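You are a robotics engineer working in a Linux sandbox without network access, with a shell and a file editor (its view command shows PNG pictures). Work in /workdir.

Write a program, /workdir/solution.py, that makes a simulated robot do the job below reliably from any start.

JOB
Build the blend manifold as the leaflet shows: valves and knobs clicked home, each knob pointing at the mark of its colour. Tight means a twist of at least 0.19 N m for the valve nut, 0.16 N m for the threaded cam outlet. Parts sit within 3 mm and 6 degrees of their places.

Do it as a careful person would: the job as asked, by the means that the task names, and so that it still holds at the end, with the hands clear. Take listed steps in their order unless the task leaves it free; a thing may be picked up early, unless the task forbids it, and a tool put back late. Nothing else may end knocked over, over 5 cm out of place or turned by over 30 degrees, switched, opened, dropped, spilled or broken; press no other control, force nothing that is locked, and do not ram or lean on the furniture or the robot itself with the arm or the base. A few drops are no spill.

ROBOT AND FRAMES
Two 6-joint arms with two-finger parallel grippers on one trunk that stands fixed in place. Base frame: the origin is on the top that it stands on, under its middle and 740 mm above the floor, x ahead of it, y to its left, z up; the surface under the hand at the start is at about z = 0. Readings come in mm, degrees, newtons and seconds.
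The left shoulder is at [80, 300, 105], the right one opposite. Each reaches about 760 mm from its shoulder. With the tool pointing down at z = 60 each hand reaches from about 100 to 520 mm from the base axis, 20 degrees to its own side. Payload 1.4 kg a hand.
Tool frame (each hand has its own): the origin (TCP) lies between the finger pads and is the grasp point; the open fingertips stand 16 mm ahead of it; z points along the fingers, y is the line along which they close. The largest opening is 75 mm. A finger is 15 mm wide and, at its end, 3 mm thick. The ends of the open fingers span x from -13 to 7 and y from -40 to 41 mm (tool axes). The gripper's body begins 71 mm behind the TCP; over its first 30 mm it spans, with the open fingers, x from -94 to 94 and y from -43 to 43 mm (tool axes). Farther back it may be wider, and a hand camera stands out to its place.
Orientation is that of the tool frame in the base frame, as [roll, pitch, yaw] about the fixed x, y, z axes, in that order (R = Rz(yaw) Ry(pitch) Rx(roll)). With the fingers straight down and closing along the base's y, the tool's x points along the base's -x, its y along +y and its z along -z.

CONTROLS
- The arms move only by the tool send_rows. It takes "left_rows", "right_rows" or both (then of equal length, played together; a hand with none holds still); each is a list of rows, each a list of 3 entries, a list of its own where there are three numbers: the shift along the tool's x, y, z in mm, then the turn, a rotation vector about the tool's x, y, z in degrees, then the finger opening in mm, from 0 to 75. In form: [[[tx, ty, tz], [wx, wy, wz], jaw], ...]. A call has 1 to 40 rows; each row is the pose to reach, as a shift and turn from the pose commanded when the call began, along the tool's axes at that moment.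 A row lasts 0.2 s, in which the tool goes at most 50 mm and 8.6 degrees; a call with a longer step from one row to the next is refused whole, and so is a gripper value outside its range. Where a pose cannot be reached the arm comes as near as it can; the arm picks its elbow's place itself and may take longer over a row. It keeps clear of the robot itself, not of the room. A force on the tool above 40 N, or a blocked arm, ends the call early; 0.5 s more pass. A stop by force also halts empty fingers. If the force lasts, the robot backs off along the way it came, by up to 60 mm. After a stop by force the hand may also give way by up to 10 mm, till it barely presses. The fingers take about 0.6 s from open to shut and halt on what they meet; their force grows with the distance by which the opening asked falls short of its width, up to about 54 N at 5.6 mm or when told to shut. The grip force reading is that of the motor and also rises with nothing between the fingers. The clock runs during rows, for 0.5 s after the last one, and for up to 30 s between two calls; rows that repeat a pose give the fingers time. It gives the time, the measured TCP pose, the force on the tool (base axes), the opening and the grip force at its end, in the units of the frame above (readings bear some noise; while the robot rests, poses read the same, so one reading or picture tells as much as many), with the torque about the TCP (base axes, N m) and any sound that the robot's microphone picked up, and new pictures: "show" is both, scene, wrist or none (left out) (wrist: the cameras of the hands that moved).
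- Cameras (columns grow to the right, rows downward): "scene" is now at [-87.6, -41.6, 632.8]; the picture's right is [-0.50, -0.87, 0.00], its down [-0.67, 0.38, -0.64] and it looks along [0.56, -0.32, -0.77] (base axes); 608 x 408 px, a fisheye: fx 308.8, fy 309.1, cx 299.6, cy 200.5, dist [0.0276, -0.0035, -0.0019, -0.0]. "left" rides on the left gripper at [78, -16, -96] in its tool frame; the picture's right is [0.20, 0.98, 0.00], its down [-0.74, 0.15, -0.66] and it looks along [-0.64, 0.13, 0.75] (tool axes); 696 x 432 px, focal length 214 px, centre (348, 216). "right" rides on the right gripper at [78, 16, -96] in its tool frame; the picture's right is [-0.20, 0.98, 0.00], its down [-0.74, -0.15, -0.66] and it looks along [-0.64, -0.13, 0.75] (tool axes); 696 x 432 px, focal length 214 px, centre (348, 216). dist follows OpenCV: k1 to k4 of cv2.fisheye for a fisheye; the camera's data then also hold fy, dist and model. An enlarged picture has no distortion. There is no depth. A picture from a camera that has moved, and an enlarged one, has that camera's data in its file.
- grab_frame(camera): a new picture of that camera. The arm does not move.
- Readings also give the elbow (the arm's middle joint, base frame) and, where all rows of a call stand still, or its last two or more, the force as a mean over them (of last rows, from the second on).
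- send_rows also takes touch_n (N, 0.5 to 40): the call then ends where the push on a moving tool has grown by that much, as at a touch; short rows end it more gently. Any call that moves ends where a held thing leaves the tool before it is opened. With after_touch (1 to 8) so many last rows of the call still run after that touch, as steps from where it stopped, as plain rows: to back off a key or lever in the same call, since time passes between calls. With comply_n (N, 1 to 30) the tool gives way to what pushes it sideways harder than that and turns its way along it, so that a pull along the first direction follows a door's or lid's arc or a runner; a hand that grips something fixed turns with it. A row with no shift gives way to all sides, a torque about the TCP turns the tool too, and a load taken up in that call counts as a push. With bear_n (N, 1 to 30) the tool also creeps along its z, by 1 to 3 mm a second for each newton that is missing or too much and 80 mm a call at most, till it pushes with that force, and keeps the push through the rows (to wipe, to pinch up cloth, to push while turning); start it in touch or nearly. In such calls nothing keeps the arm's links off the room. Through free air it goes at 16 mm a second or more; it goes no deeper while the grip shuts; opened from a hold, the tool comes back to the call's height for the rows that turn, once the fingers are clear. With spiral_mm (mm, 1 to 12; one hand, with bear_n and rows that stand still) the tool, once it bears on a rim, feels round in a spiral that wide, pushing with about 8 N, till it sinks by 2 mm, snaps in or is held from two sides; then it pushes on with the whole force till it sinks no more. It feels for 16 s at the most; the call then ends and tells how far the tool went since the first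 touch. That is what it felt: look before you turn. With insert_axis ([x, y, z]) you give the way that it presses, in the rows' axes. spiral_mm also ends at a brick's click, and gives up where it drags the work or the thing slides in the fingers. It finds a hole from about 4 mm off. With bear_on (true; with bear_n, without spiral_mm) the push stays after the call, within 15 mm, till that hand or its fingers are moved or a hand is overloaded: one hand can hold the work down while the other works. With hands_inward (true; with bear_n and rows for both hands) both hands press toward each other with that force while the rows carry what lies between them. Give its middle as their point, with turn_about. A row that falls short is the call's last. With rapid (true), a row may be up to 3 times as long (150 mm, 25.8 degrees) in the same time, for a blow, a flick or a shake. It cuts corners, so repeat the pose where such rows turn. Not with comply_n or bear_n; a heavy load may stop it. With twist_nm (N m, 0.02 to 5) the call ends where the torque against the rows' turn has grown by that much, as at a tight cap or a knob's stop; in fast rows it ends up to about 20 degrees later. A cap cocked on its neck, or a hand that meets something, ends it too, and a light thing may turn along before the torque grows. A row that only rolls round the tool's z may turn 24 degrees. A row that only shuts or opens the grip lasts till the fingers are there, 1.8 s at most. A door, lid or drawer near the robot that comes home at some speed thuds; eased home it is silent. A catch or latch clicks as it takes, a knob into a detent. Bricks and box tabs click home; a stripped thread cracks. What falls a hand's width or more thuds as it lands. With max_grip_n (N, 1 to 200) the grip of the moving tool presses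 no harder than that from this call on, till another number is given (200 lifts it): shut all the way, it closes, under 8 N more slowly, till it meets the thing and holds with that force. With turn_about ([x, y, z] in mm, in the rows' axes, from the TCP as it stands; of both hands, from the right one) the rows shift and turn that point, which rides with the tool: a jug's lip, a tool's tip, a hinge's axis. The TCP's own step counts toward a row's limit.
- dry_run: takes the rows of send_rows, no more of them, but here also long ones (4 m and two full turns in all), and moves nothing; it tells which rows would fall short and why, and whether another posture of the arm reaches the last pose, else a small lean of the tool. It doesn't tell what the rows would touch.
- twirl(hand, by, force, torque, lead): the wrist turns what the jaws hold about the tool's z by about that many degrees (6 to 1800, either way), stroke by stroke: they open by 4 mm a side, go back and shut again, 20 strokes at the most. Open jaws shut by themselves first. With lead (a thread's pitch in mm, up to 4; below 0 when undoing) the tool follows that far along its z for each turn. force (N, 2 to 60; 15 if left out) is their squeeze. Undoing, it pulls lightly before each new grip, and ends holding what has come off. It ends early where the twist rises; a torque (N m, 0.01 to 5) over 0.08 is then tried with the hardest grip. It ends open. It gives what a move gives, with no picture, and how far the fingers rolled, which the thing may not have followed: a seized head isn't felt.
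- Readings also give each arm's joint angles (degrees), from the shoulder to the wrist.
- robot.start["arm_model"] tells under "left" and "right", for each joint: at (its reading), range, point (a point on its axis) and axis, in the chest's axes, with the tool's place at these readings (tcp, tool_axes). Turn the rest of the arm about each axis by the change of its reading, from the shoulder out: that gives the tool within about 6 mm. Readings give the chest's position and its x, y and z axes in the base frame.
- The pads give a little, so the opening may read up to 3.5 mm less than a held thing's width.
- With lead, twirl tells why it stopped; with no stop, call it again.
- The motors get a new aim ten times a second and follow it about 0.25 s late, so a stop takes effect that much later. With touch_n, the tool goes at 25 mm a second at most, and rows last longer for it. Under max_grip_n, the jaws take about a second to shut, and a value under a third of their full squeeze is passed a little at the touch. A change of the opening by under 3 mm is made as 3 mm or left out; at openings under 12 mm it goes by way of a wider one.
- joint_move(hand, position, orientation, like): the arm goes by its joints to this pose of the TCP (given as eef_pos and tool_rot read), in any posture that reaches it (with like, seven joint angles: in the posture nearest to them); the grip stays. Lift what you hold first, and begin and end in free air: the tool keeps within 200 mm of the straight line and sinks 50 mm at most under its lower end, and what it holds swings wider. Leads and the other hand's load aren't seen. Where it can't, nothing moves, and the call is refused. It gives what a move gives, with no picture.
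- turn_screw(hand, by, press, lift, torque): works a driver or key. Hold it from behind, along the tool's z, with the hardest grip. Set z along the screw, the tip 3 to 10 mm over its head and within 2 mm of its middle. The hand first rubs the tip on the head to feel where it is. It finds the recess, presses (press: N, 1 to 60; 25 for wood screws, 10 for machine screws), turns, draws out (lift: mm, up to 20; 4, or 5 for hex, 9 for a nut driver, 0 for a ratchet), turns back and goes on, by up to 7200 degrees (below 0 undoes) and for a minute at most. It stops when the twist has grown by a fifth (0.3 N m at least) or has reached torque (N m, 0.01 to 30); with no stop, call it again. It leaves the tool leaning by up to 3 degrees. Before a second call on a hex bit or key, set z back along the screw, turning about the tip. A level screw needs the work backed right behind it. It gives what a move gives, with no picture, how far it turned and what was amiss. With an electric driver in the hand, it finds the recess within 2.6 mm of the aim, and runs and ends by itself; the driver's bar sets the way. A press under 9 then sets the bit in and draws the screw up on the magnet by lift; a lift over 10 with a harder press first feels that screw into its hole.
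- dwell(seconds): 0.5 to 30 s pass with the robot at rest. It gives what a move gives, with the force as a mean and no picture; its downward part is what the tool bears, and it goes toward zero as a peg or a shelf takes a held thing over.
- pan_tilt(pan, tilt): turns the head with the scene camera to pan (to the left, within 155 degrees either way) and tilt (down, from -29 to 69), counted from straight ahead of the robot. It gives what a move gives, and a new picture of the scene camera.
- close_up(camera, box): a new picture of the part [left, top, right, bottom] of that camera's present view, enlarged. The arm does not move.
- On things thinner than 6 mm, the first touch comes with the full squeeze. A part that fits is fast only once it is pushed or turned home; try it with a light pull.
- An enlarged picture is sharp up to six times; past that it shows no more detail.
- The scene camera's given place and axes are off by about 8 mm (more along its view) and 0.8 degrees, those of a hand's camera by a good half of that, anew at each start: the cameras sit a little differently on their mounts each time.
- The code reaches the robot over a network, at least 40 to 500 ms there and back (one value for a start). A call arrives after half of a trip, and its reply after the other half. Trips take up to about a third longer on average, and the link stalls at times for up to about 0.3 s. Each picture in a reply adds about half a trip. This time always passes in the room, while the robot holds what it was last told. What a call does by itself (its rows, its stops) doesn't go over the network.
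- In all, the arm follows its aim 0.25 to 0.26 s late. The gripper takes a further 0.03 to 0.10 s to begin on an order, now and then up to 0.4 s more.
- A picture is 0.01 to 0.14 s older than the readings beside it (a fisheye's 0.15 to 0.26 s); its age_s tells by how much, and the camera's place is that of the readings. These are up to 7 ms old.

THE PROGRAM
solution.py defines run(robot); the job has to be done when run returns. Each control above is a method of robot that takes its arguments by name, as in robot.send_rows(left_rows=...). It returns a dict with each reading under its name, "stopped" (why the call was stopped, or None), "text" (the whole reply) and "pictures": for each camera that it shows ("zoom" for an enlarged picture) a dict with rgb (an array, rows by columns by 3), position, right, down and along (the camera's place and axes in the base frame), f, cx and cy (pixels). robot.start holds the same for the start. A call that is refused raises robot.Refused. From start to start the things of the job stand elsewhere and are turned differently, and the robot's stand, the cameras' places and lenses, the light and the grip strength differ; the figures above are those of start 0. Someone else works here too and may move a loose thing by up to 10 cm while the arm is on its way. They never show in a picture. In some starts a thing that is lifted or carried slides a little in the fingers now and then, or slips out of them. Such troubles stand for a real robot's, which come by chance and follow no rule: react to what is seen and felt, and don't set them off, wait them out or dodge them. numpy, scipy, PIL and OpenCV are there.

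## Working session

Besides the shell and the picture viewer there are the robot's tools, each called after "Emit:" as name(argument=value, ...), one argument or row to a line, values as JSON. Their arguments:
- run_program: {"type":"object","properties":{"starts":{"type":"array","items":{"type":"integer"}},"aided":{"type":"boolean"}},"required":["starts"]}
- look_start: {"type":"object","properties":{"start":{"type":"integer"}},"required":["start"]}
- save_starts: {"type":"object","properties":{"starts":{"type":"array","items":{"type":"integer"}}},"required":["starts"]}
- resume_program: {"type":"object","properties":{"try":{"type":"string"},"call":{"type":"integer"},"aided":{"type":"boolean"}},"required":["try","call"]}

Start 0 reads:
time_s: 0.0
left_eef_pos: [399.0, 297.2, 124.0]
left_tool_rot: [-179.8, 0.3, -179.8]
left_contact_force: [-0.9, 0.0, 0.3]
left_torque: [-0.02, 0.0, -0.01]
left_width: 75.0
left_gripper_force: 0.0
left_joint angles: [0.3, 24.6, 0.0, 74.7, 80.3, 89.8, 0.5]
left_elbow: [189.9, 299.0, 344.9]
right_eef_pos: [292.0, -432.9, 131.1]
right_tool_rot: [-179.9, -0.2, 179.7]
right_contact_force: [0.4, 0.0, -0.2]
right_torque: [0.01, 0.0, 0.03]
right_width: 75.0
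right_gripper_force: 0.1
right_joint angles: [-25.6, 7.6, 0.0, 95.1, 77.4, 90.2, -25.3]
right_elbow: [110.2, -323.9, 366.9]
chest position: [-0.1, 0.1, 105.1]
chest axes: [[1.0, 0.0, 0.0], [0.0, 1.0, 0.0], [0.0, 0.0, 1.0]]
head pan, tilt: [-29.8, 50.2]
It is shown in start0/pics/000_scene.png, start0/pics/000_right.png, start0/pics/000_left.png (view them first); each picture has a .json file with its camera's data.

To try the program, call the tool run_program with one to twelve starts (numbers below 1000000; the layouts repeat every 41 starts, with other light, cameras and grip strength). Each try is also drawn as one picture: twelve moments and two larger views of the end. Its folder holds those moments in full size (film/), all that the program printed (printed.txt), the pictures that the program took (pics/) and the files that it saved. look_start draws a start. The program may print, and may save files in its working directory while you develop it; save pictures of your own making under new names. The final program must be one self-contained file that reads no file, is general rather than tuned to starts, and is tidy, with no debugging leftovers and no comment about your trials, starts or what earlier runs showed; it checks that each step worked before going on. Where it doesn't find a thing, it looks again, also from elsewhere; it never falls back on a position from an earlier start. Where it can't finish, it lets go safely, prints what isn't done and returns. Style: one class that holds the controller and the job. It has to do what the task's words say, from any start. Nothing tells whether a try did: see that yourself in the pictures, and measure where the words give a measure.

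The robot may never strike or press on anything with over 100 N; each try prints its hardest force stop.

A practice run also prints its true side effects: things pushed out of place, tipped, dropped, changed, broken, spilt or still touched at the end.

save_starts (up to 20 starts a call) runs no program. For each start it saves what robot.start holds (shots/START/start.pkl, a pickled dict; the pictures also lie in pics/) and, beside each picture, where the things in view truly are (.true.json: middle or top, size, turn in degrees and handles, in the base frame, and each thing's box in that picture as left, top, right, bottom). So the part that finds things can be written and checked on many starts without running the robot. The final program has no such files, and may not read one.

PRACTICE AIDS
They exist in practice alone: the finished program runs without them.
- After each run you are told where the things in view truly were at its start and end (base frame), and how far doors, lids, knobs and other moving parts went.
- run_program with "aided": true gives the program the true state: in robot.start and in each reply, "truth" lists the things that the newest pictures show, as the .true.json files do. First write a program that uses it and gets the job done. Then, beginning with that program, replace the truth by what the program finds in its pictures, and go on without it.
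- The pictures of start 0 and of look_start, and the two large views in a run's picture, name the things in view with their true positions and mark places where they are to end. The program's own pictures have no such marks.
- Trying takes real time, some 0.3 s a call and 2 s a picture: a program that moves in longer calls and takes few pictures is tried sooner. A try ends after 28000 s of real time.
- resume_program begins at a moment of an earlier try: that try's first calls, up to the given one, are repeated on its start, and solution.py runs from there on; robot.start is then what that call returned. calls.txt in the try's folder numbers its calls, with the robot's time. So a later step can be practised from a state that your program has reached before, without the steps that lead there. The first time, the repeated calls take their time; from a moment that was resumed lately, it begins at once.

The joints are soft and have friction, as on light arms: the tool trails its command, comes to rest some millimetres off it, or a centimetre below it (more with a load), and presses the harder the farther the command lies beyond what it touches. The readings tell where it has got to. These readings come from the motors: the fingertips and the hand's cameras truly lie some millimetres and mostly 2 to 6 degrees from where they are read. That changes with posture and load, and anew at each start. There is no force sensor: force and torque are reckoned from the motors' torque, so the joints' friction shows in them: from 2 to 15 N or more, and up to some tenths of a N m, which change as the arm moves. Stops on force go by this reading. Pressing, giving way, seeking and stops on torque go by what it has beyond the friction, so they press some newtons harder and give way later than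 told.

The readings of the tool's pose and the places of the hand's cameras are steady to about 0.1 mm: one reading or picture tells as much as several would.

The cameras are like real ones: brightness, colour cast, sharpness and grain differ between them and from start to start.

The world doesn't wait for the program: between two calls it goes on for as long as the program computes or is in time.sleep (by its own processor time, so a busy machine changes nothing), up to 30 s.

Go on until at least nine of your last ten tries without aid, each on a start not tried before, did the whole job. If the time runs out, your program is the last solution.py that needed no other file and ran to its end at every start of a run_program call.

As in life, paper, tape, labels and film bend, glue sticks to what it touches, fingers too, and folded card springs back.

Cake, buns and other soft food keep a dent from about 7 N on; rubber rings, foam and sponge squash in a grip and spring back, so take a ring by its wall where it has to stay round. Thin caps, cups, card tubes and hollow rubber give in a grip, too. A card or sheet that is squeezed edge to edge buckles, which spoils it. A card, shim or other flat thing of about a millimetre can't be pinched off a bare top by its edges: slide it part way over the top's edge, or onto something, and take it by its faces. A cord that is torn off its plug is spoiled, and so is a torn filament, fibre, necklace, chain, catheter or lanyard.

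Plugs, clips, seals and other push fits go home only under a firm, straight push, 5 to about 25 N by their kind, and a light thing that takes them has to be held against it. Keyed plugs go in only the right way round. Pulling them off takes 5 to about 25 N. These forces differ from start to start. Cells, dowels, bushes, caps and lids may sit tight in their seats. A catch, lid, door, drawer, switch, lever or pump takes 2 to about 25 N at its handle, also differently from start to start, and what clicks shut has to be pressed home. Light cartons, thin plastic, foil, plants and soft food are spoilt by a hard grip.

```bash
cd /workdir; ls -laR . | head -50; cat start0/pics/*.json; nproc; free -g; python3 -c "import cv2, scipy, numpy; print(cv2.__version__, scipy.__version__, numpy.__version__)"
```

```text
.:
total 16
drwxr-xr-x  4 agent agent 4096 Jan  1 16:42 .
drwxr-xr-x 22 root  root  4096 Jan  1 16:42 ..
drwxr-xr-x  2 agent agent 4096 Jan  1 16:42 pics
drwxr-xr-x  3 agent agent 4096 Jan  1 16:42 start0

./pics:
total 8
drwxr-xr-x 2 agent agent 4096 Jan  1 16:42 .
drwxr-xr-x 4 agent agent 4096 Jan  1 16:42 ..

./start0:
total 12
drwxr-xr-x 3 agent agent 4096 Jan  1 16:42 .
drwxr-xr-x 4 agent agent 4096 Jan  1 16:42 ..
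drwxr-xr-x 2 agent agent 4096 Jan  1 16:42 pics

./start0/pics:
total 1072
drwxr-xr-x 2 agent agent   4096 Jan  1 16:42 .
drwxr-xr-x 3 agent agent   4096 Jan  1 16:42 ..
-rw-r--r-- 1 agent agent    196 Jan  1  1970 000_left.json
-rw-r--r-- 1 agent agent 383936 Jan  1  1970 000_left.png
-rw-r--r-- 1 agent agent    198 Jan  1  1970 000_right.json
-rw-r--r-- 1 agent agent 319772 Jan  1  1970 000_right.png
-rw-r--r-- 1 agent agent    270 Jan  1  1970 000_scene.json
-rw-r--r-- 1 agent agent 366831 Jan  1  1970 000_scene.png
{"position": [319.5, 281.5, 220.0], "right": [-0.2071, 0.9783, -0.0049], "down": [0.7336, 0.1586, 0.6607], "along": [0.6472, 0.1332, -0.7506], "f": 213.6, "cx": 348.0, "cy": 216.0, "age_s": 0.047}{"position": [214.5, -415.3, 227.3], "right": [0.2079, 0.9782, -0.0027], "down": [0.7401, -0.1555, 0.6543], "along": [0.6396, -0.1381, -0.7562], "f": 213.6, "cx": 348.0, "cy": 216.0, "age_s": 0.026}{"position": [-87.6, -41.6, 632.8], "right": [-0.4975, -0.8674, 0.0], "down": [-0.6662, 0.3821, -0.6404], "along": [0.5555, -0.3186, -0.768], "f": 308.8, "cx": 299.6, "cy": 200.5, "fy": 309.1, "dist": [0.0276, -0.0035, -0.0019, -0.0], "model": "fisheye", "age_s": 0.167}2
               total        used        free      shared  buff/cache   available
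Mem:               3           0           3           0           0           3
Swap:              0           0           0
4.12.0 1.16.1 2.3.5
```

View /workdir/start0/pics/000_scene.png

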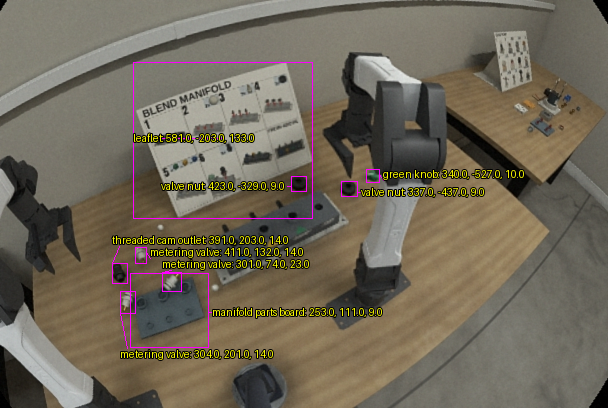

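View /workdir/start0/pics/000_right.png

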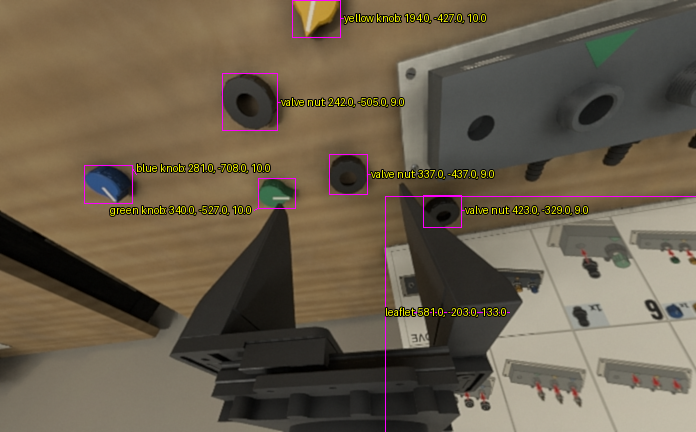

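View /workdir/start0/pics/000_left.png

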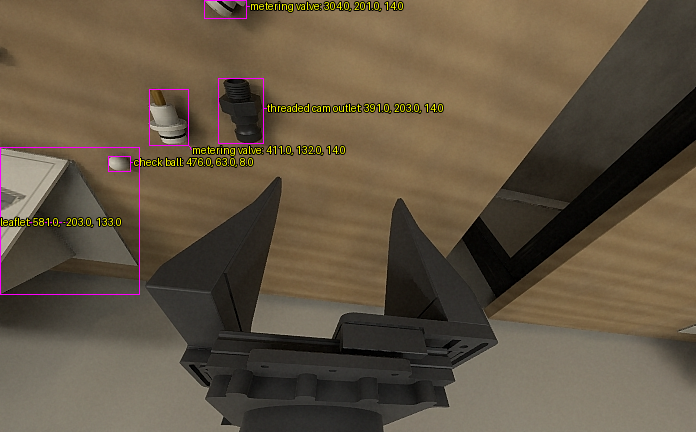

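```bash
cd /workdir; cat > solution.py <<'EOF'
import numpy as np, pickle
from PIL import Image
def run(robot):
    s = robot.start
    print({k:(v if k not in('pictures',) else list(v)) for k,v in s.items()})
    r = robot.close_up(camera="scene", box=[130,55,320,225])
    print(r['text'])
    print(r.keys(), {k:(v if k!='rgb' else v.shape) for k,v in r['pictures']['zoom'].items()})
    for b in ([135,85,225,165],[210,60,300,140],[150,140,250,220],[225,110,320,195],[205,180,355,290],[100,215,225,350]):
        r = robot.close_up(camera="scene", box=b)
EOF
```

```text
(no output)
```

Emit:
run_program(
  starts=[0],
  aided=true,
)

```text
start 0: the program ran to its end; ended at 3 s after 7 calls; force stops 0; side effects: none; picture: runs/001_start0/film.png
truly, at the start (base frame, mm): check ball middle [476.0, 63.0, 8.0], turned -139.0 degrees; metering valve middle [304.0, 201.0, 14.0], turned 130.0 degrees; valve nut middle [337.0, -437.0, 9.0], turned 37.0 degrees; blue knob middle [281.0, -708.0, 10.0], turned 76.0 degrees; metering valve middle [411.0, 132.0, 14.0], turned -174.0 degrees; valve nut middle [423.0, -329.0, 9.0], turned 15.0 degrees; yellow knob middle [194.0, -427.0, 10.0], turned 56.0 degrees; metering valve middle [301.0, 74.0, 23.0], turned -61.0 degrees; valve nut middle [242.0, -505.0, 9.0], turned -99.0 degrees; green knob middle [340.0, -527.0, 10.0], turned 165.0 degrees; threaded cam outlet middle [391.0, 203.0, 14.0], turned 97.0 degrees; manifold parts board middle [253.0, 111.0, 9.0], turned -95.0 degrees; leaflet middle [581.0, -203.0, 133.0], turned -90.0 degrees
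truly, at the end (base frame, mm): check ball middle [388.0, -2.0, 8.0], turned 64.0 degrees; check ball middle [476.0, 63.0, 8.0], turned -139.0 degrees; check ball middle [246.0, -10.0, 8.0], turned -83.0 degrees; metering valve middle [304.0, 201.0, 14.0], turned 130.0 degrees; valve nut middle [337.0, -437.0, 9.0], turned 37.0 degrees; blue knob middle [281.0, -708.0, 10.0], turned 76.0 degrees; metering valve middle [411.0, 132.0, 14.0], turned -174.0 degrees; valve nut middle [423.0, -329.0, 9.0], turned 15.0 degrees; yellow knob middle [194.0, -427.0, 10.0], turned 56.0 degrees; metering valve middle [301.0, 74.0, 23.0], turned -61.0 degrees; valve nut middle [242.0, -505.0, 9.0], turned -99.0 degrees; green knob middle [340.0, -527.0, 10.0], turned 165.0 degrees; threaded cam outlet middle [391.0, 203.0, 14.0], turned 97.0 degrees; manifold parts board middle [253.0, 111.0, 9.0], turned -95.0 degrees; leaflet middle [581.0, -203.0, 133.0], turned -90.0 degrees
[242.0, -505.0, 9.0], 'size': [42.0, 42.0, 18.0], 'yaw': -99.0, 'tilt': 0, 'foot_top_z': [0.0, 18.0]}, {'name': 'green knob', 'centre': [340.0, -527.0, 10.0], 'size': [32.0, 41.0, 19.0], 'yaw': 165.0, 'tilt': 0, 'foot_top_z': [0.0, 19.0]}, {'name': 'threaded cam outlet', 'centre': [391.0, 203.0, 14.0], 'size': [34.0, 29.0, 50.0], 'yaw': 97.0, 'tilt': 96, 'foot_top_z': [-3.0, 32.0]}, {'name': 'manifold parts board', 'centre': [253.0, 111.0, 9.0], 'size': [156.0, 104.0, 17.0], 'yaw': -95.0, 'tilt': 0, 'foot_top_z': [0.0, 17.0]}, {'name': 'leaflet', 'centre': [581.0, -203.0, 133.0], 'size': [420.0, 193.0, 265.0], 'yaw': -90.0, 'tilt': 0, 'foot_top_z': [0.0, 265.0]}], 'pictures': ['scene', 'right', 'left'], 'arm_model': {'left': {'at': [0.29, 24.63, 0.0, 74.71, 80.32, 89.76, 0.52], 'range': [[-148.0, 173.0], [-88.0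, 118.0], [0.0, 0.0], [2.0, 175.0], [-88.0, 88.0], [2.0, 178.0], [-118.0, 118.0]], 'point': [[60.0, 300.0, -40.9], [80.0, 299.9, 0.0], [80.0, 299.9, 0.0], [190.0, 299.3, 240.0], [441.5, 298.1, 259.4], [481.4, 297.9, 185.7], [442.1, 297.9, 150.1]], 'axis': [[0.0, 0.0, -1.0], [0.005, 1.0, 0.0], [0.0, 0.0, 0.0], [0.005, 1.0, 0.0], [0.005, 1.0, 0.0], [1.0, -0.005, 0.0058], [-0.0058, 0.0042, 1.0]], 'slides': [False, False, False, False, False, False, False], 'tcp': [398.9, 297.2, 18.9], 'tool_axes': [[-1.0, -0.004, -0.0058], [-0.0039, 1.0, -0.0042], [0.0058, -0.0042, -1.0]]}, 'right': {'at': [-25.64, 7.64, 0.0, 95.1, 77.41, 90.23, -25.33], 'range': [[-148.0, 173.0], [-88.0, 118.0], [0.0, 0.0], [2.0, 175.0], [-88.0, 88.0], [2.0, 178.0], [-118.0, 118.0]], 'point': [[60.0, -300.0, -40.9], [78.0, -308.6, 0.0], [78.0, -308.6, 0.0], [109.7, -323.8, 261.7], [337.0, -433.0, 266.2], [372.5, -450.0, 192.1], [336.7, -433.0, 156.9]], 'axis': [[0.0, 0.0, 1.0], [0.4327, 0.9015, 0.0], [0.0, 0.0, 0.0], [0.4327, 0.9015, 0.0], [0.4327, 0.9015, 0.0], [-0.9015, 0.4327, 0.0027], [-0.0042, -0.0025, -1.0]], 'slides': [False, False, False, False, False, False, False], 'tcp': [292.2, -433.1, 26.1], 'tool_axes': [[-1.0, 0.0054, 0.0042], [0.0054, 1.0, -0.0025], [-0.0042, -0.0025, -1.0]]}}}
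2.70 times; it has an f, cx and cy of its own
dict_keys(['stopped', 'text', '2.70 times; it has an f, cx and cy of its own', 'truth', 'pictures']) {'position': array([-87.6, -41.6, 632.8]), 'right': array([-0.4975, -0.8674,  0.    ]), 'down': array([-0.6662,  0.3821, -0.6404]), 'along': array([ 0.5555, -0.3186, -0.768 ]), 'f': 833.8, 'cx': 548.6, 'cy': 502.4, 'age_s': 0.19, 'rgb': (608, 608, 3)}
```

Emit:
save_starts(
  starts=[0,1,2,3,4,5,6,7,8,9,10,11,12,13,14,15,16,17,18,19],
)

```text
shots/0: start.pkl, pics/000_scene.true.json, pics/000_right.true.json, pics/000_left.true.json
shots/1: start.pkl, pics/000_scene.true.json, pics/000_right.true.json, pics/000_left.true.json
shots/2: start.pkl, pics/000_scene.true.json, pics/000_right.true.json, pics/000_left.true.json
shots/3: start.pkl, pics/000_scene.true.json, pics/000_right.true.json, pics/000_left.true.json
shots/4: start.pkl, pics/000_scene.true.json, pics/000_right.true.json, pics/000_left.true.json
shots/5: start.pkl, pics/000_scene.true.json, pics/000_right.true.json, pics/000_left.true.json
shots/6: start.pkl, pics/000_scene.true.json, pics/000_right.true.json, pics/000_left.true.json
shots/7: start.pkl, pics/000_scene.true.json, pics/000_right.true.json, pics/000_left.true.json
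shots/8: start.pkl, pics/000_scene.true.json, pics/000_right.true.json, pics/000_left.true.json
shots/9: start.pkl, pics/000_scene.true.json, pics/000_right.true.json, pics/000_left.true.json
shots/10: start.pkl, pics/000_scene.true.json, pics/000_right.true.json, pics/000_left.true.json
shots/11: start.pkl, pics/000_scene.true.json, pics/000_right.true.json, pics/000_left.true.json
shots/12: start.pkl, pics/000_scene.true.json, pics/000_right.true.json, pics/000_left.true.json
shots/13: start.pkl, pics/000_scene.true.json, pics/000_right.true.json, pics/000_left.true.json
shots/14: start.pkl, pics/000_scene.true.json, pics/000_right.true.json, pics/000_left.true.json
shots/15: start.pkl, pics/000_scene.true.json, pics/000_right.true.json, pics/000_left.true.json
shots/16: start.pkl, pics/000_scene.true.json, pics/000_right.true.json, pics/000_left.true.json
shots/17: start.pkl, pics/000_scene.true.json, pics/000_right.true.json, pics/000_left.true.json
shots/18: start.pkl, pics/000_scene.true.json, pics/000_right.true.json, pics/000_left.true.json
shots/19: start.pkl, pics/000_scene.true.json, pics/000_right.true.json, pics/000_left.true.json
```

```bash
cd /workdir; ls -R runs | head -60; cat runs/001_start0/printed.txt | head -c 6000; cat runs/001_start0/calls.txt; cat shots/0/pics/000_scene.true.json
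```

```text
runs:
001_start0

runs/001_start0:
calls.txt
film
film.png
pics
printed.txt
solution.py

runs/001_start0/film:
00_0s.png
01_0s.png
02_0s.png
03_0s.png
04_0s.png
05_0s.png
06_3s.png
07_3s.png
08_3s.png
09_3s.png
10_3s.png
11_3s.png

runs/001_start0/pics:
000_left.json
000_left.png
000_right.json
000_right.png
000_scene.json
000_scene.png
001_zoom.json
001_zoom.png
002_zoom.json
002_zoom.png
003_zoom.json
003_zoom.png
004_zoom.json
004_zoom.png
005_zoom.json
005_zoom.png
006_zoom.json
006_zoom.png
007_zoom.json
007_zoom.png
{'stopped': None, 'text': 'time_s: 0.0\nleft_eef_pos: [399.0, 297.2, 124.0]\nleft_tool_rot: [-179.8, 0.3, -179.8]\nleft_contact_force: [-0.9, 0.0, 0.3]\nleft_torque: [-0.02, 0.0, -0.01]\nleft_width: 75.0\nleft_gripper_force: 0.0\nleft_joint angles: [0.3, 24.6, 0.0, 74.7, 80.3, 89.8, 0.5]\nleft_elbow: [189.9, 299.0, 344.9]\nright_eef_pos: [292.0, -432.9, 131.1]\nright_tool_rot: [-179.9, -0.2, 179.7]\nright_contact_force: [0.4, 0.0, -0.2]\nright_torque: [0.01, 0.0, 0.03]\nright_width: 75.0\nright_gripper_force: 0.1\nright_joint angles: [-25.6, 7.6, 0.0, 95.1, 77.4, 90.2, -25.3]\nright_elbow: [110.2, -323.9, 366.9]\nchest position: [-0.1, 0.1, 105.1]\nchest axes: [[1.0, 0.0, 0.0], [0.0, 1.0, 0.0], [0.0, 0.0, 1.0]]\nhead pan, tilt: [-29.8, 50.2]', 'time_s': 0.0, 'left_eef_pos': [399.0, 297.2, 124.0], 'left_tool_rot': [-179.8, 0.3, -179.8], 'left_contact_force': [-0.9, 0.0, 0.3], 'left_torque': [-0.02, 0.0, -0.01], 'left_width': 75.0, 'left_gripper_force': 0.0, 'left_joint angles': [0.3, 24.6, 0.0, 74.7, 80.3, 89.8, 0.5], 'left_elbow': [189.9, 299.0, 344.9], 'right_eef_pos': [292.0, -432.9, 131.1], 'right_tool_rot': [-179.9, -0.2, 179.7], 'right_contact_force': [0.4, 0.0, -0.2], 'right_torque': [0.01, 0.0, 0.03], 'right_width': 75.0, 'right_gripper_force':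 0.1, 'right_joint angles': [-25.6, 7.6, 0.0, 95.1, 77.4, 90.2, -25.3], 'right_elbow': [110.2, -323.9, 366.9], 'chest position': [-0.1, 0.1, 105.1], 'chest axes': [[1.0, 0.0, 0.0], [0.0, 1.0, 0.0], [0.0, 0.0, 1.0]], 'head pan, tilt': [-29.8, 50.2], 'truth': [{'name': 'check ball', 'centre': [476.0, 63.0, 8.0], 'size': [16.0, 16.0, 16.0], 'yaw': -139.0, 'tilt': 0, 'foot_top_z': [0.0, 16.0]}, {'name': 'metering valve', 'centre': [304.0, 201.0, 14.0], 'size': [28.0, 28.0, 45.0], 'yaw': 130.0, 'tilt': 90, 'foot_top_z': [0.0, 28.0]}, {'name': 'valve nut', 'centre': [337.0, -437.0, 9.0], 'size': [42.0, 42.0, 18.0], 'yaw': 37.0, 'tilt': 0, 'foot_top_z': [0.0, 18.0]}, {'name': 'blue knob', 'centre': [281.0, -708.0, 10.0], 'size': [32.0, 41.0, 19.0], 'yaw': 76.0, 'tilt': 0, 'foot_top_z': [0.0, 19.0]}, {'name': 'metering valve', 'centre': [411.0, 132.0, 14.0], 'size': [28.0, 28.0, 45.0], 'yaw': -174.0, 'tilt': 90, 'foot_top_z': [0.0, 28.0]}, {'name': 'valve nut', 'centre': [423.0, -329.0, 9.0], 'size': [42.0, 42.0, 18.0], 'yaw': 15.0, 'tilt': 0, 'foot_top_z': [0.0, 18.0]}, {'name': 'yellow knob', 'centre': [194.0, -427.0, 10.0], 'size': [32.0, 41.0, 19.0], 'yaw': 56.0, 'tilt': 0, 'foot_top_z': [0.0, 19.0]}, {'name': 'metering valve', 'centre': [301.0, 74.0, 23.0], 'size': [28.0, 28.0, 45.0], 'yaw': -61.0, 'tilt': 90, 'foot_top_z': [9.0, 37.0]}, {'name': 'valve nut', 'centre': [242.0, -505.0, 9.0], 'size': [42.0, 42.0, 18.0], 'yaw': -99.0, 'tilt': 0, 'foot_top_z': [0.0, 18.0]}, {'name': 'green knob', 'centre': [340.0, -527.0, 10.0], 'size': [32.0, 41.0, 19.0], 'yaw': 165.0, 'tilt': 0, 'foot_top_z': [0.0, 19.0]}, {'name': 'threaded cam outlet', 'centre': [391.0, 203.0, 14.0], 'size': [34.0, 29.0, 50.0], 'yaw': 97.0, 'tilt': 96, 'foot_top_z': [-3.0, 32.0]}, {'name': 'manifold parts board',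 'centre': [253.0, 111.0, 9.0], 'size': [156.0, 104.0, 17.0], 'yaw': -95.0, 'tilt': 0, 'foot_top_z': [0.0, 17.0]}, {'name': 'leaflet', 'centre': [581.0, -203.0, 133.0], 'size': [420.0, 193.0, 265.0], 'yaw': -90.0, 'tilt': 0, 'foot_top_z': [0.0, 265.0]}], 'pictures': ['scene', 'right', 'left'], 'arm_model': {'left': {'at': [0.29, 24.63, 0.0, 74.71, 80.32, 89.76, 0.52], 'range': [[-148.0, 173.0], [-88.0, 118.0], [0.0, 0.0], [2.0, 175.0], [-88.0, 88.0], [2.0, 178.0], [-118.0, 118.0]], 'point': [[60.0, 300.0, -40.9], [80.0, 299.9, 0.0], [80.0, 299.9, 0.0], [190.0, 299.3, 240.0], [441.5, 298.1, 259.4], [481.4, 297.9, 185.7], [442.1, 297.9, 150.1]], 'axis': [[0.0, 0.0, -1.0], [0.005, 1.0, 0.0], [0.0, 0.0, 0.0], [0.005, 1.0, 0.0], [0.005, 1.0, 0.0], [1.0, -0.005, 0.0058], [-0.0058, 0.0042, 1.0]], 'slides': [False, False, False, False, False, False, False], 'tcp': [398.9, 297.2, 18.9], 'tool_axes': [[-1.0, -0.004, -0.0058], [-0.0039, 1.0, -0.0042], [0.0058, -0.0042, -1.0]]}, 'right': {'at': [-25.64, 7.64, 0.0, 95.1, 77.41, 90.23, -25.33], 'range': [[-148.0, 173.0], [-88.0, 118.0], [0.0, 0.0], [2.0, 175.0], [-88.0, 88.0], [2.0, 178.0], [-118.0, 118.0]], 'point': [[60.0, -300.0, -40.9], [78.0, -308.6, 0.0], [78.0, -308.6, 0.0], [109.7, -323.8, 261.7], [337.0, -433.0, 266.2], [372.5, -450.0, 192.1], [336.7, -433.0, 156.9]], 'axis': [[0.0, 0.0, 1.0], [0.4327, 0.9015, 0.0], [0.0, 0.0, 0.0], [0.4327, 0.9015, 0.0], [0.4327, 0.9015, 0.0], [-0.9015, 0.4327, 0.0027], [-0.0042, -0.0025, -1.0]], 'slides': [False, False, False, False, False, False, False], 'tcp': [292.2, -433.1, 26.1], 'tool_axes': [[-1.0, 0.0054, 0.0042], [0.0054, 1.0, -0.0025], [-0.0042, -0.0025, -1.0]]}}}
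2.70 times; it has an f, cx and cy of its own
dict_keys(['stopped', 'text', '2.70 times; it has an f, cx and cy of its own', 'truth', 'pictures']) {'position': array([-87.6, -41.6, 632.8]), 'right': array([-0.4975, -0.8674,  0.    ]), 'down': array([-0.6662,  0.3821, -0.6404]), 'along': array([ 0.5555, -0.3186, -0.768 ]), 'f': 833.8, 'cx': 548.6, 'cy': 502.4, 'age_s': 0.19, 'rgb': (608, 608, 3)}
1 0.2 s close_up
2 0.7 s close_up
3 1.2 s close_up
4 1.6 s close_up
5 2.1 s close_up
6 2.6 s close_up
7 3.0 s close_up
{"time_s": 0.0, "things": [{"name": "check ball", "centre": [476.0, 63.0, 8.0], "size": [16.0, 16.0, 16.0], "yaw": -139.0, "tilt": 0, "foot_top_z": [0.0, 16.0]}, {"name": "metering valve", "centre": [304.0, 201.0, 14.0], "size": [28.0, 28.0, 45.0], "yaw": 130.0, "tilt": 90, "foot_top_z": [0.0, 28.0], "box": [120, 291, 135, 313]}, {"name": "valve nut", "centre": [337.0, -437.0, 9.0], "size": [42.0, 42.0, 18.0], "yaw": 37.0, "tilt": 0, "foot_top_z": [0.0, 18.0], "box": [341, 181, 357, 196]}, {"name": "blue knob", "centre": [281.0, -708.0, 10.0], "size": [32.0, 41.0, 19.0], "yaw": 76.0, "tilt": 0, "foot_top_z": [0.0, 19.0]}, {"name": "metering valve", "centre": [411.0, 132.0, 14.0], "size": [28.0, 28.0, 45.0], "yaw": -174.0, "tilt": 90, "foot_top_z": [0.0, 28.0], "box": [135, 247, 146, 263]}, {"name": "valve nut", "centre": [423.0, -329.0, 9.0], "size": [42.0, 42.0, 18.0], "yaw": 15.0, "tilt": 0, "foot_top_z": [0.0, 18.0], "box": [291, 176, 306, 191]}, {"name": "yellow knob", "centre": [194.0, -427.0, 10.0], "size": [32.0, 41.0, 19.0], "yaw": 56.0, "tilt": 0, "foot_top_z": [0.0, 19.0]}, {"name": "metering valve", "centre": [301.0, 74.0, 23.0], "size": [28.0, 28.0, 45.0], "yaw": -61.0, "tilt": 90, "foot_top_z": [9.0, 37.0], "box": [162, 272, 181, 291]}, {"name": "valve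 nut", "centre": [242.0, -505.0, 9.0], "size": [42.0, 42.0, 18.0], "yaw": -99.0, "tilt": 0, "foot_top_z": [0.0, 18.0]}, {"name": "green knob", "centre": [340.0, -527.0, 10.0], "size": [32.0, 41.0, 19.0], "yaw": 165.0, "tilt": 0, "foot_top_z": [0.0, 19.0], "box": [366, 169, 379, 182]}, {"name": "threaded cam outlet", "centre": [391.0, 203.0, 14.0], "size": [34.0, 29.0, 50.0], "yaw": 97.0, "tilt": 96, "foot_top_z": [-3.0, 32.0], "box": [112, 263, 127, 283]}, {"name": "manifold parts board", "centre": [253.0, 111.0, 9.0], "size": [156.0, 104.0, 17.0], "yaw": -95.0, "tilt": 0, "foot_top_z": [0.0, 17.0], "box": [130, 273, 208, 347]}, {"name": "leaflet", "centre": [581.0, -203.0, 133.0], "size": [420.0, 193.0, 265.0], "yaw": -90.0, "tilt": 0, "foot_top_z": [0.0, 265.0], "box": [133, 62, 312, 218]}]}
```

View /workdir/runs/001_start0/pics/001_zoom.png

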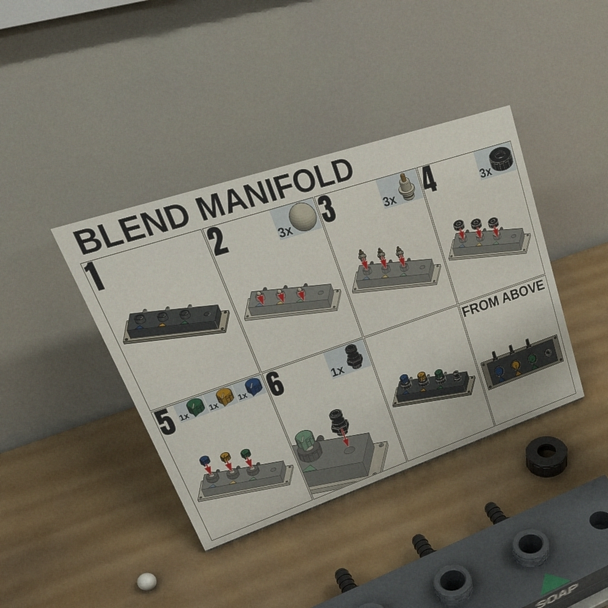

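View /workdir/runs/001_start0/pics/002_zoom.png

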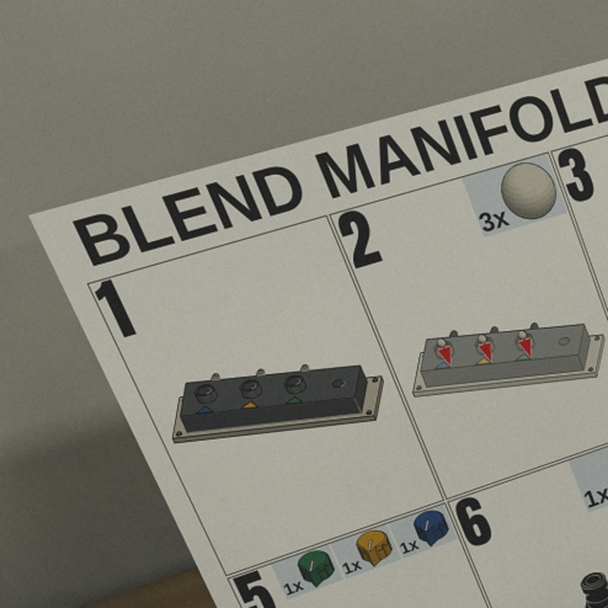

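View /workdir/runs/001_start0/pics/003_zoom.png

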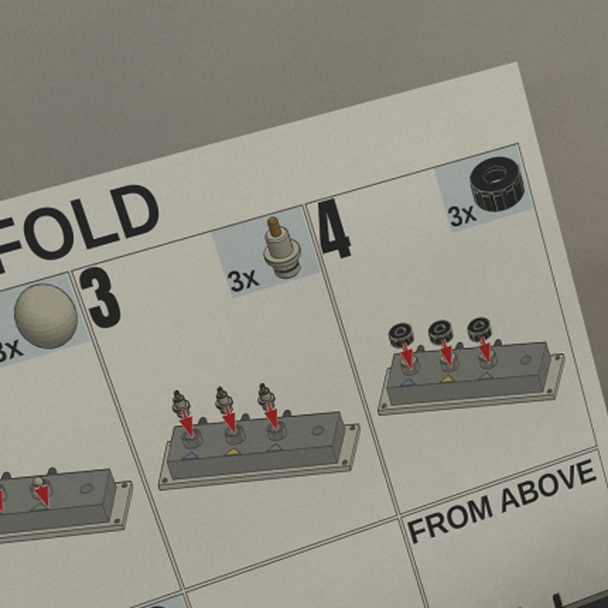

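View /workdir/runs/001_start0/pics/004_zoom.png

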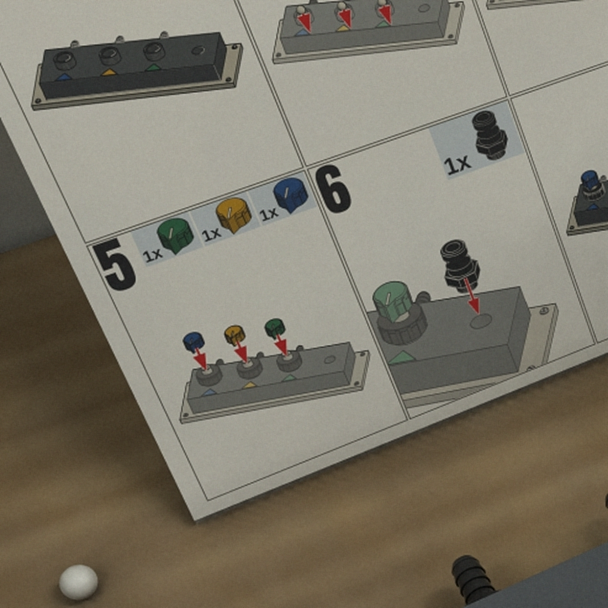

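View /workdir/runs/001_start0/pics/005_zoom.png

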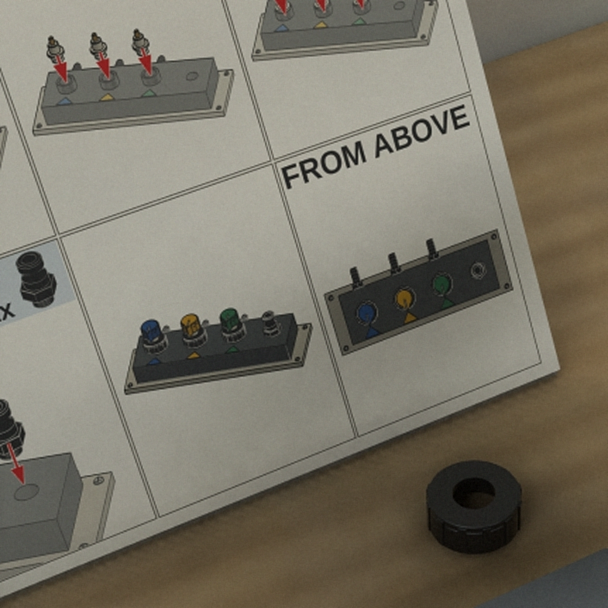

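View /workdir/runs/001_start0/pics/006_zoom.png

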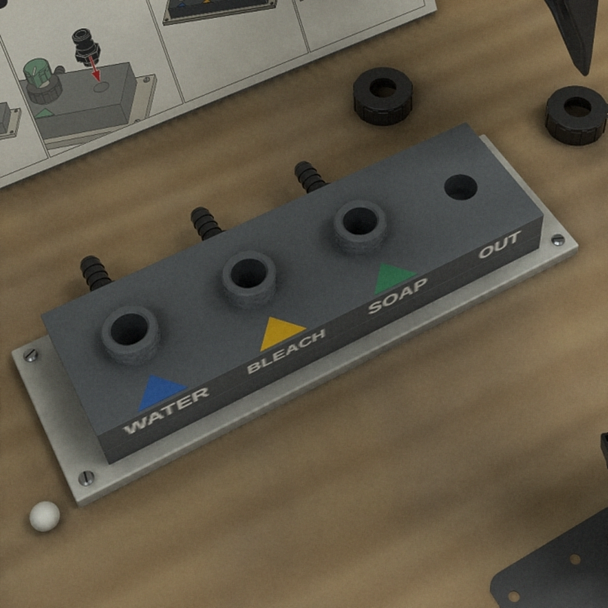

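View /workdir/runs/001_start0/pics/007_zoom.png

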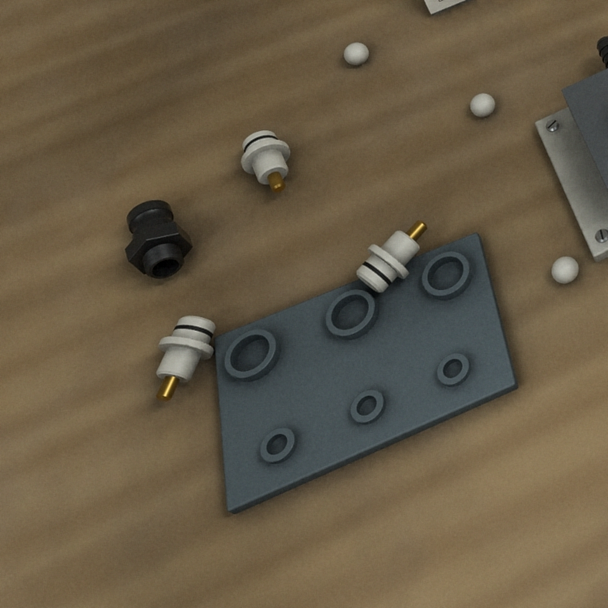

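View /workdir/runs/001_start0/film.png

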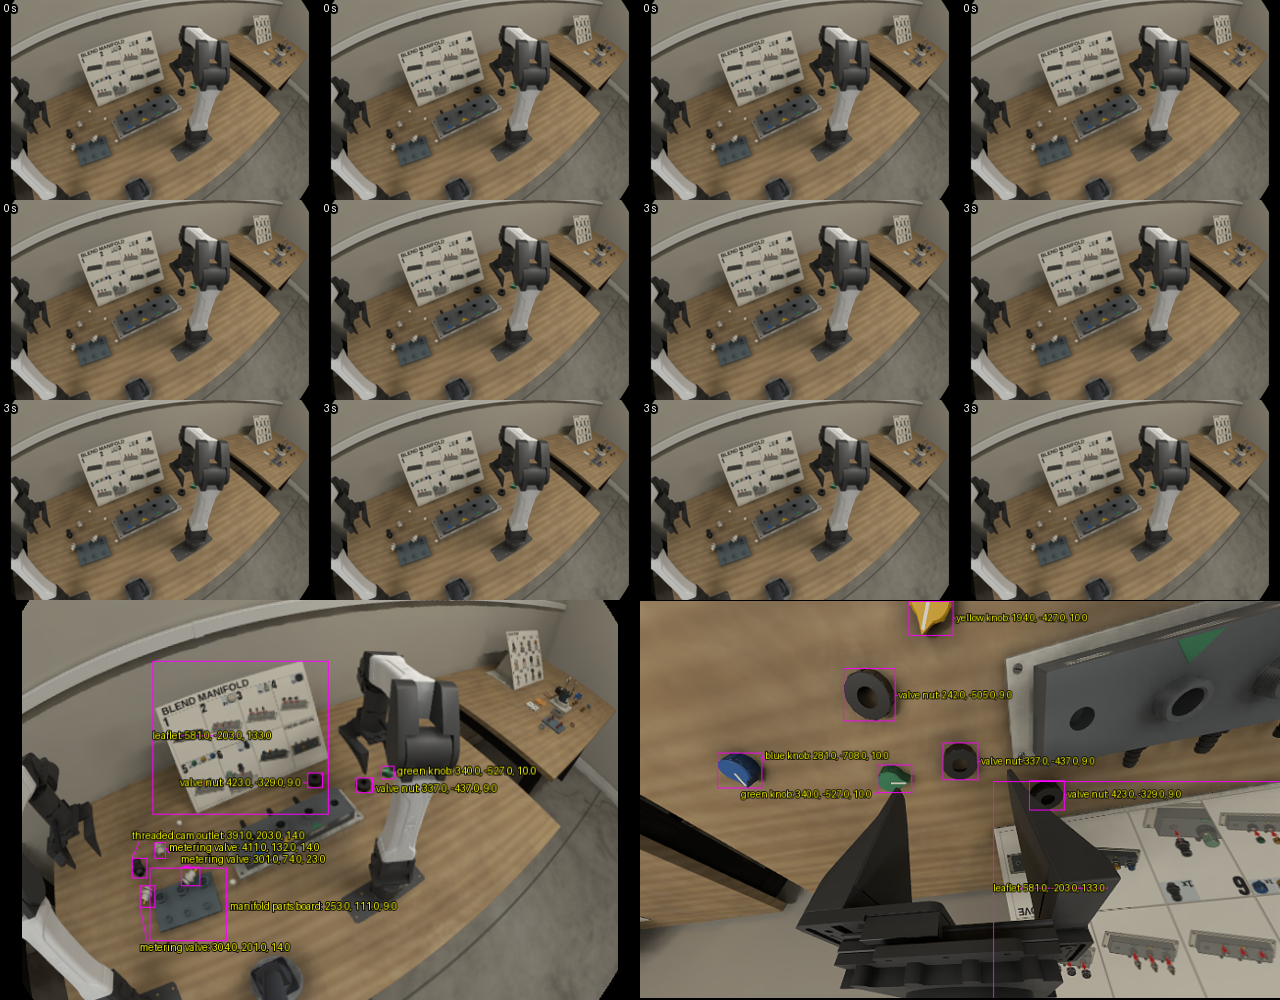

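Emit:
save_starts(
  starts=[20,21,22,23,24,25,26,27,28,29],
)

```text
shots/20: start.pkl, pics/000_scene.true.json, pics/000_right.true.json, pics/000_left.true.json
shots/21: start.pkl, pics/000_scene.true.json, pics/000_right.true.json, pics/000_left.true.json
shots/22: start.pkl, pics/000_scene.true.json, pics/000_right.true.json, pics/000_left.true.json
shots/23: start.pkl, pics/000_scene.true.json, pics/000_right.true.json, pics/000_left.true.json
shots/24: start.pkl, pics/000_scene.true.json, pics/000_right.true.json, pics/000_left.true.json
shots/25: start.pkl, pics/000_scene.true.json, pics/000_right.true.json, pics/000_left.true.json
shots/26: start.pkl, pics/000_scene.true.json, pics/000_right.true.json, pics/000_left.true.json
shots/27: start.pkl, pics/000_scene.true.json, pics/000_right.true.json, pics/000_left.true.json
shots/28: start.pkl, pics/000_scene.true.json, pics/000_right.true.json, pics/000_left.true.json
shots/29: start.pkl, pics/000_scene.true.json, pics/000_right.true.json, pics/000_left.true.json
```

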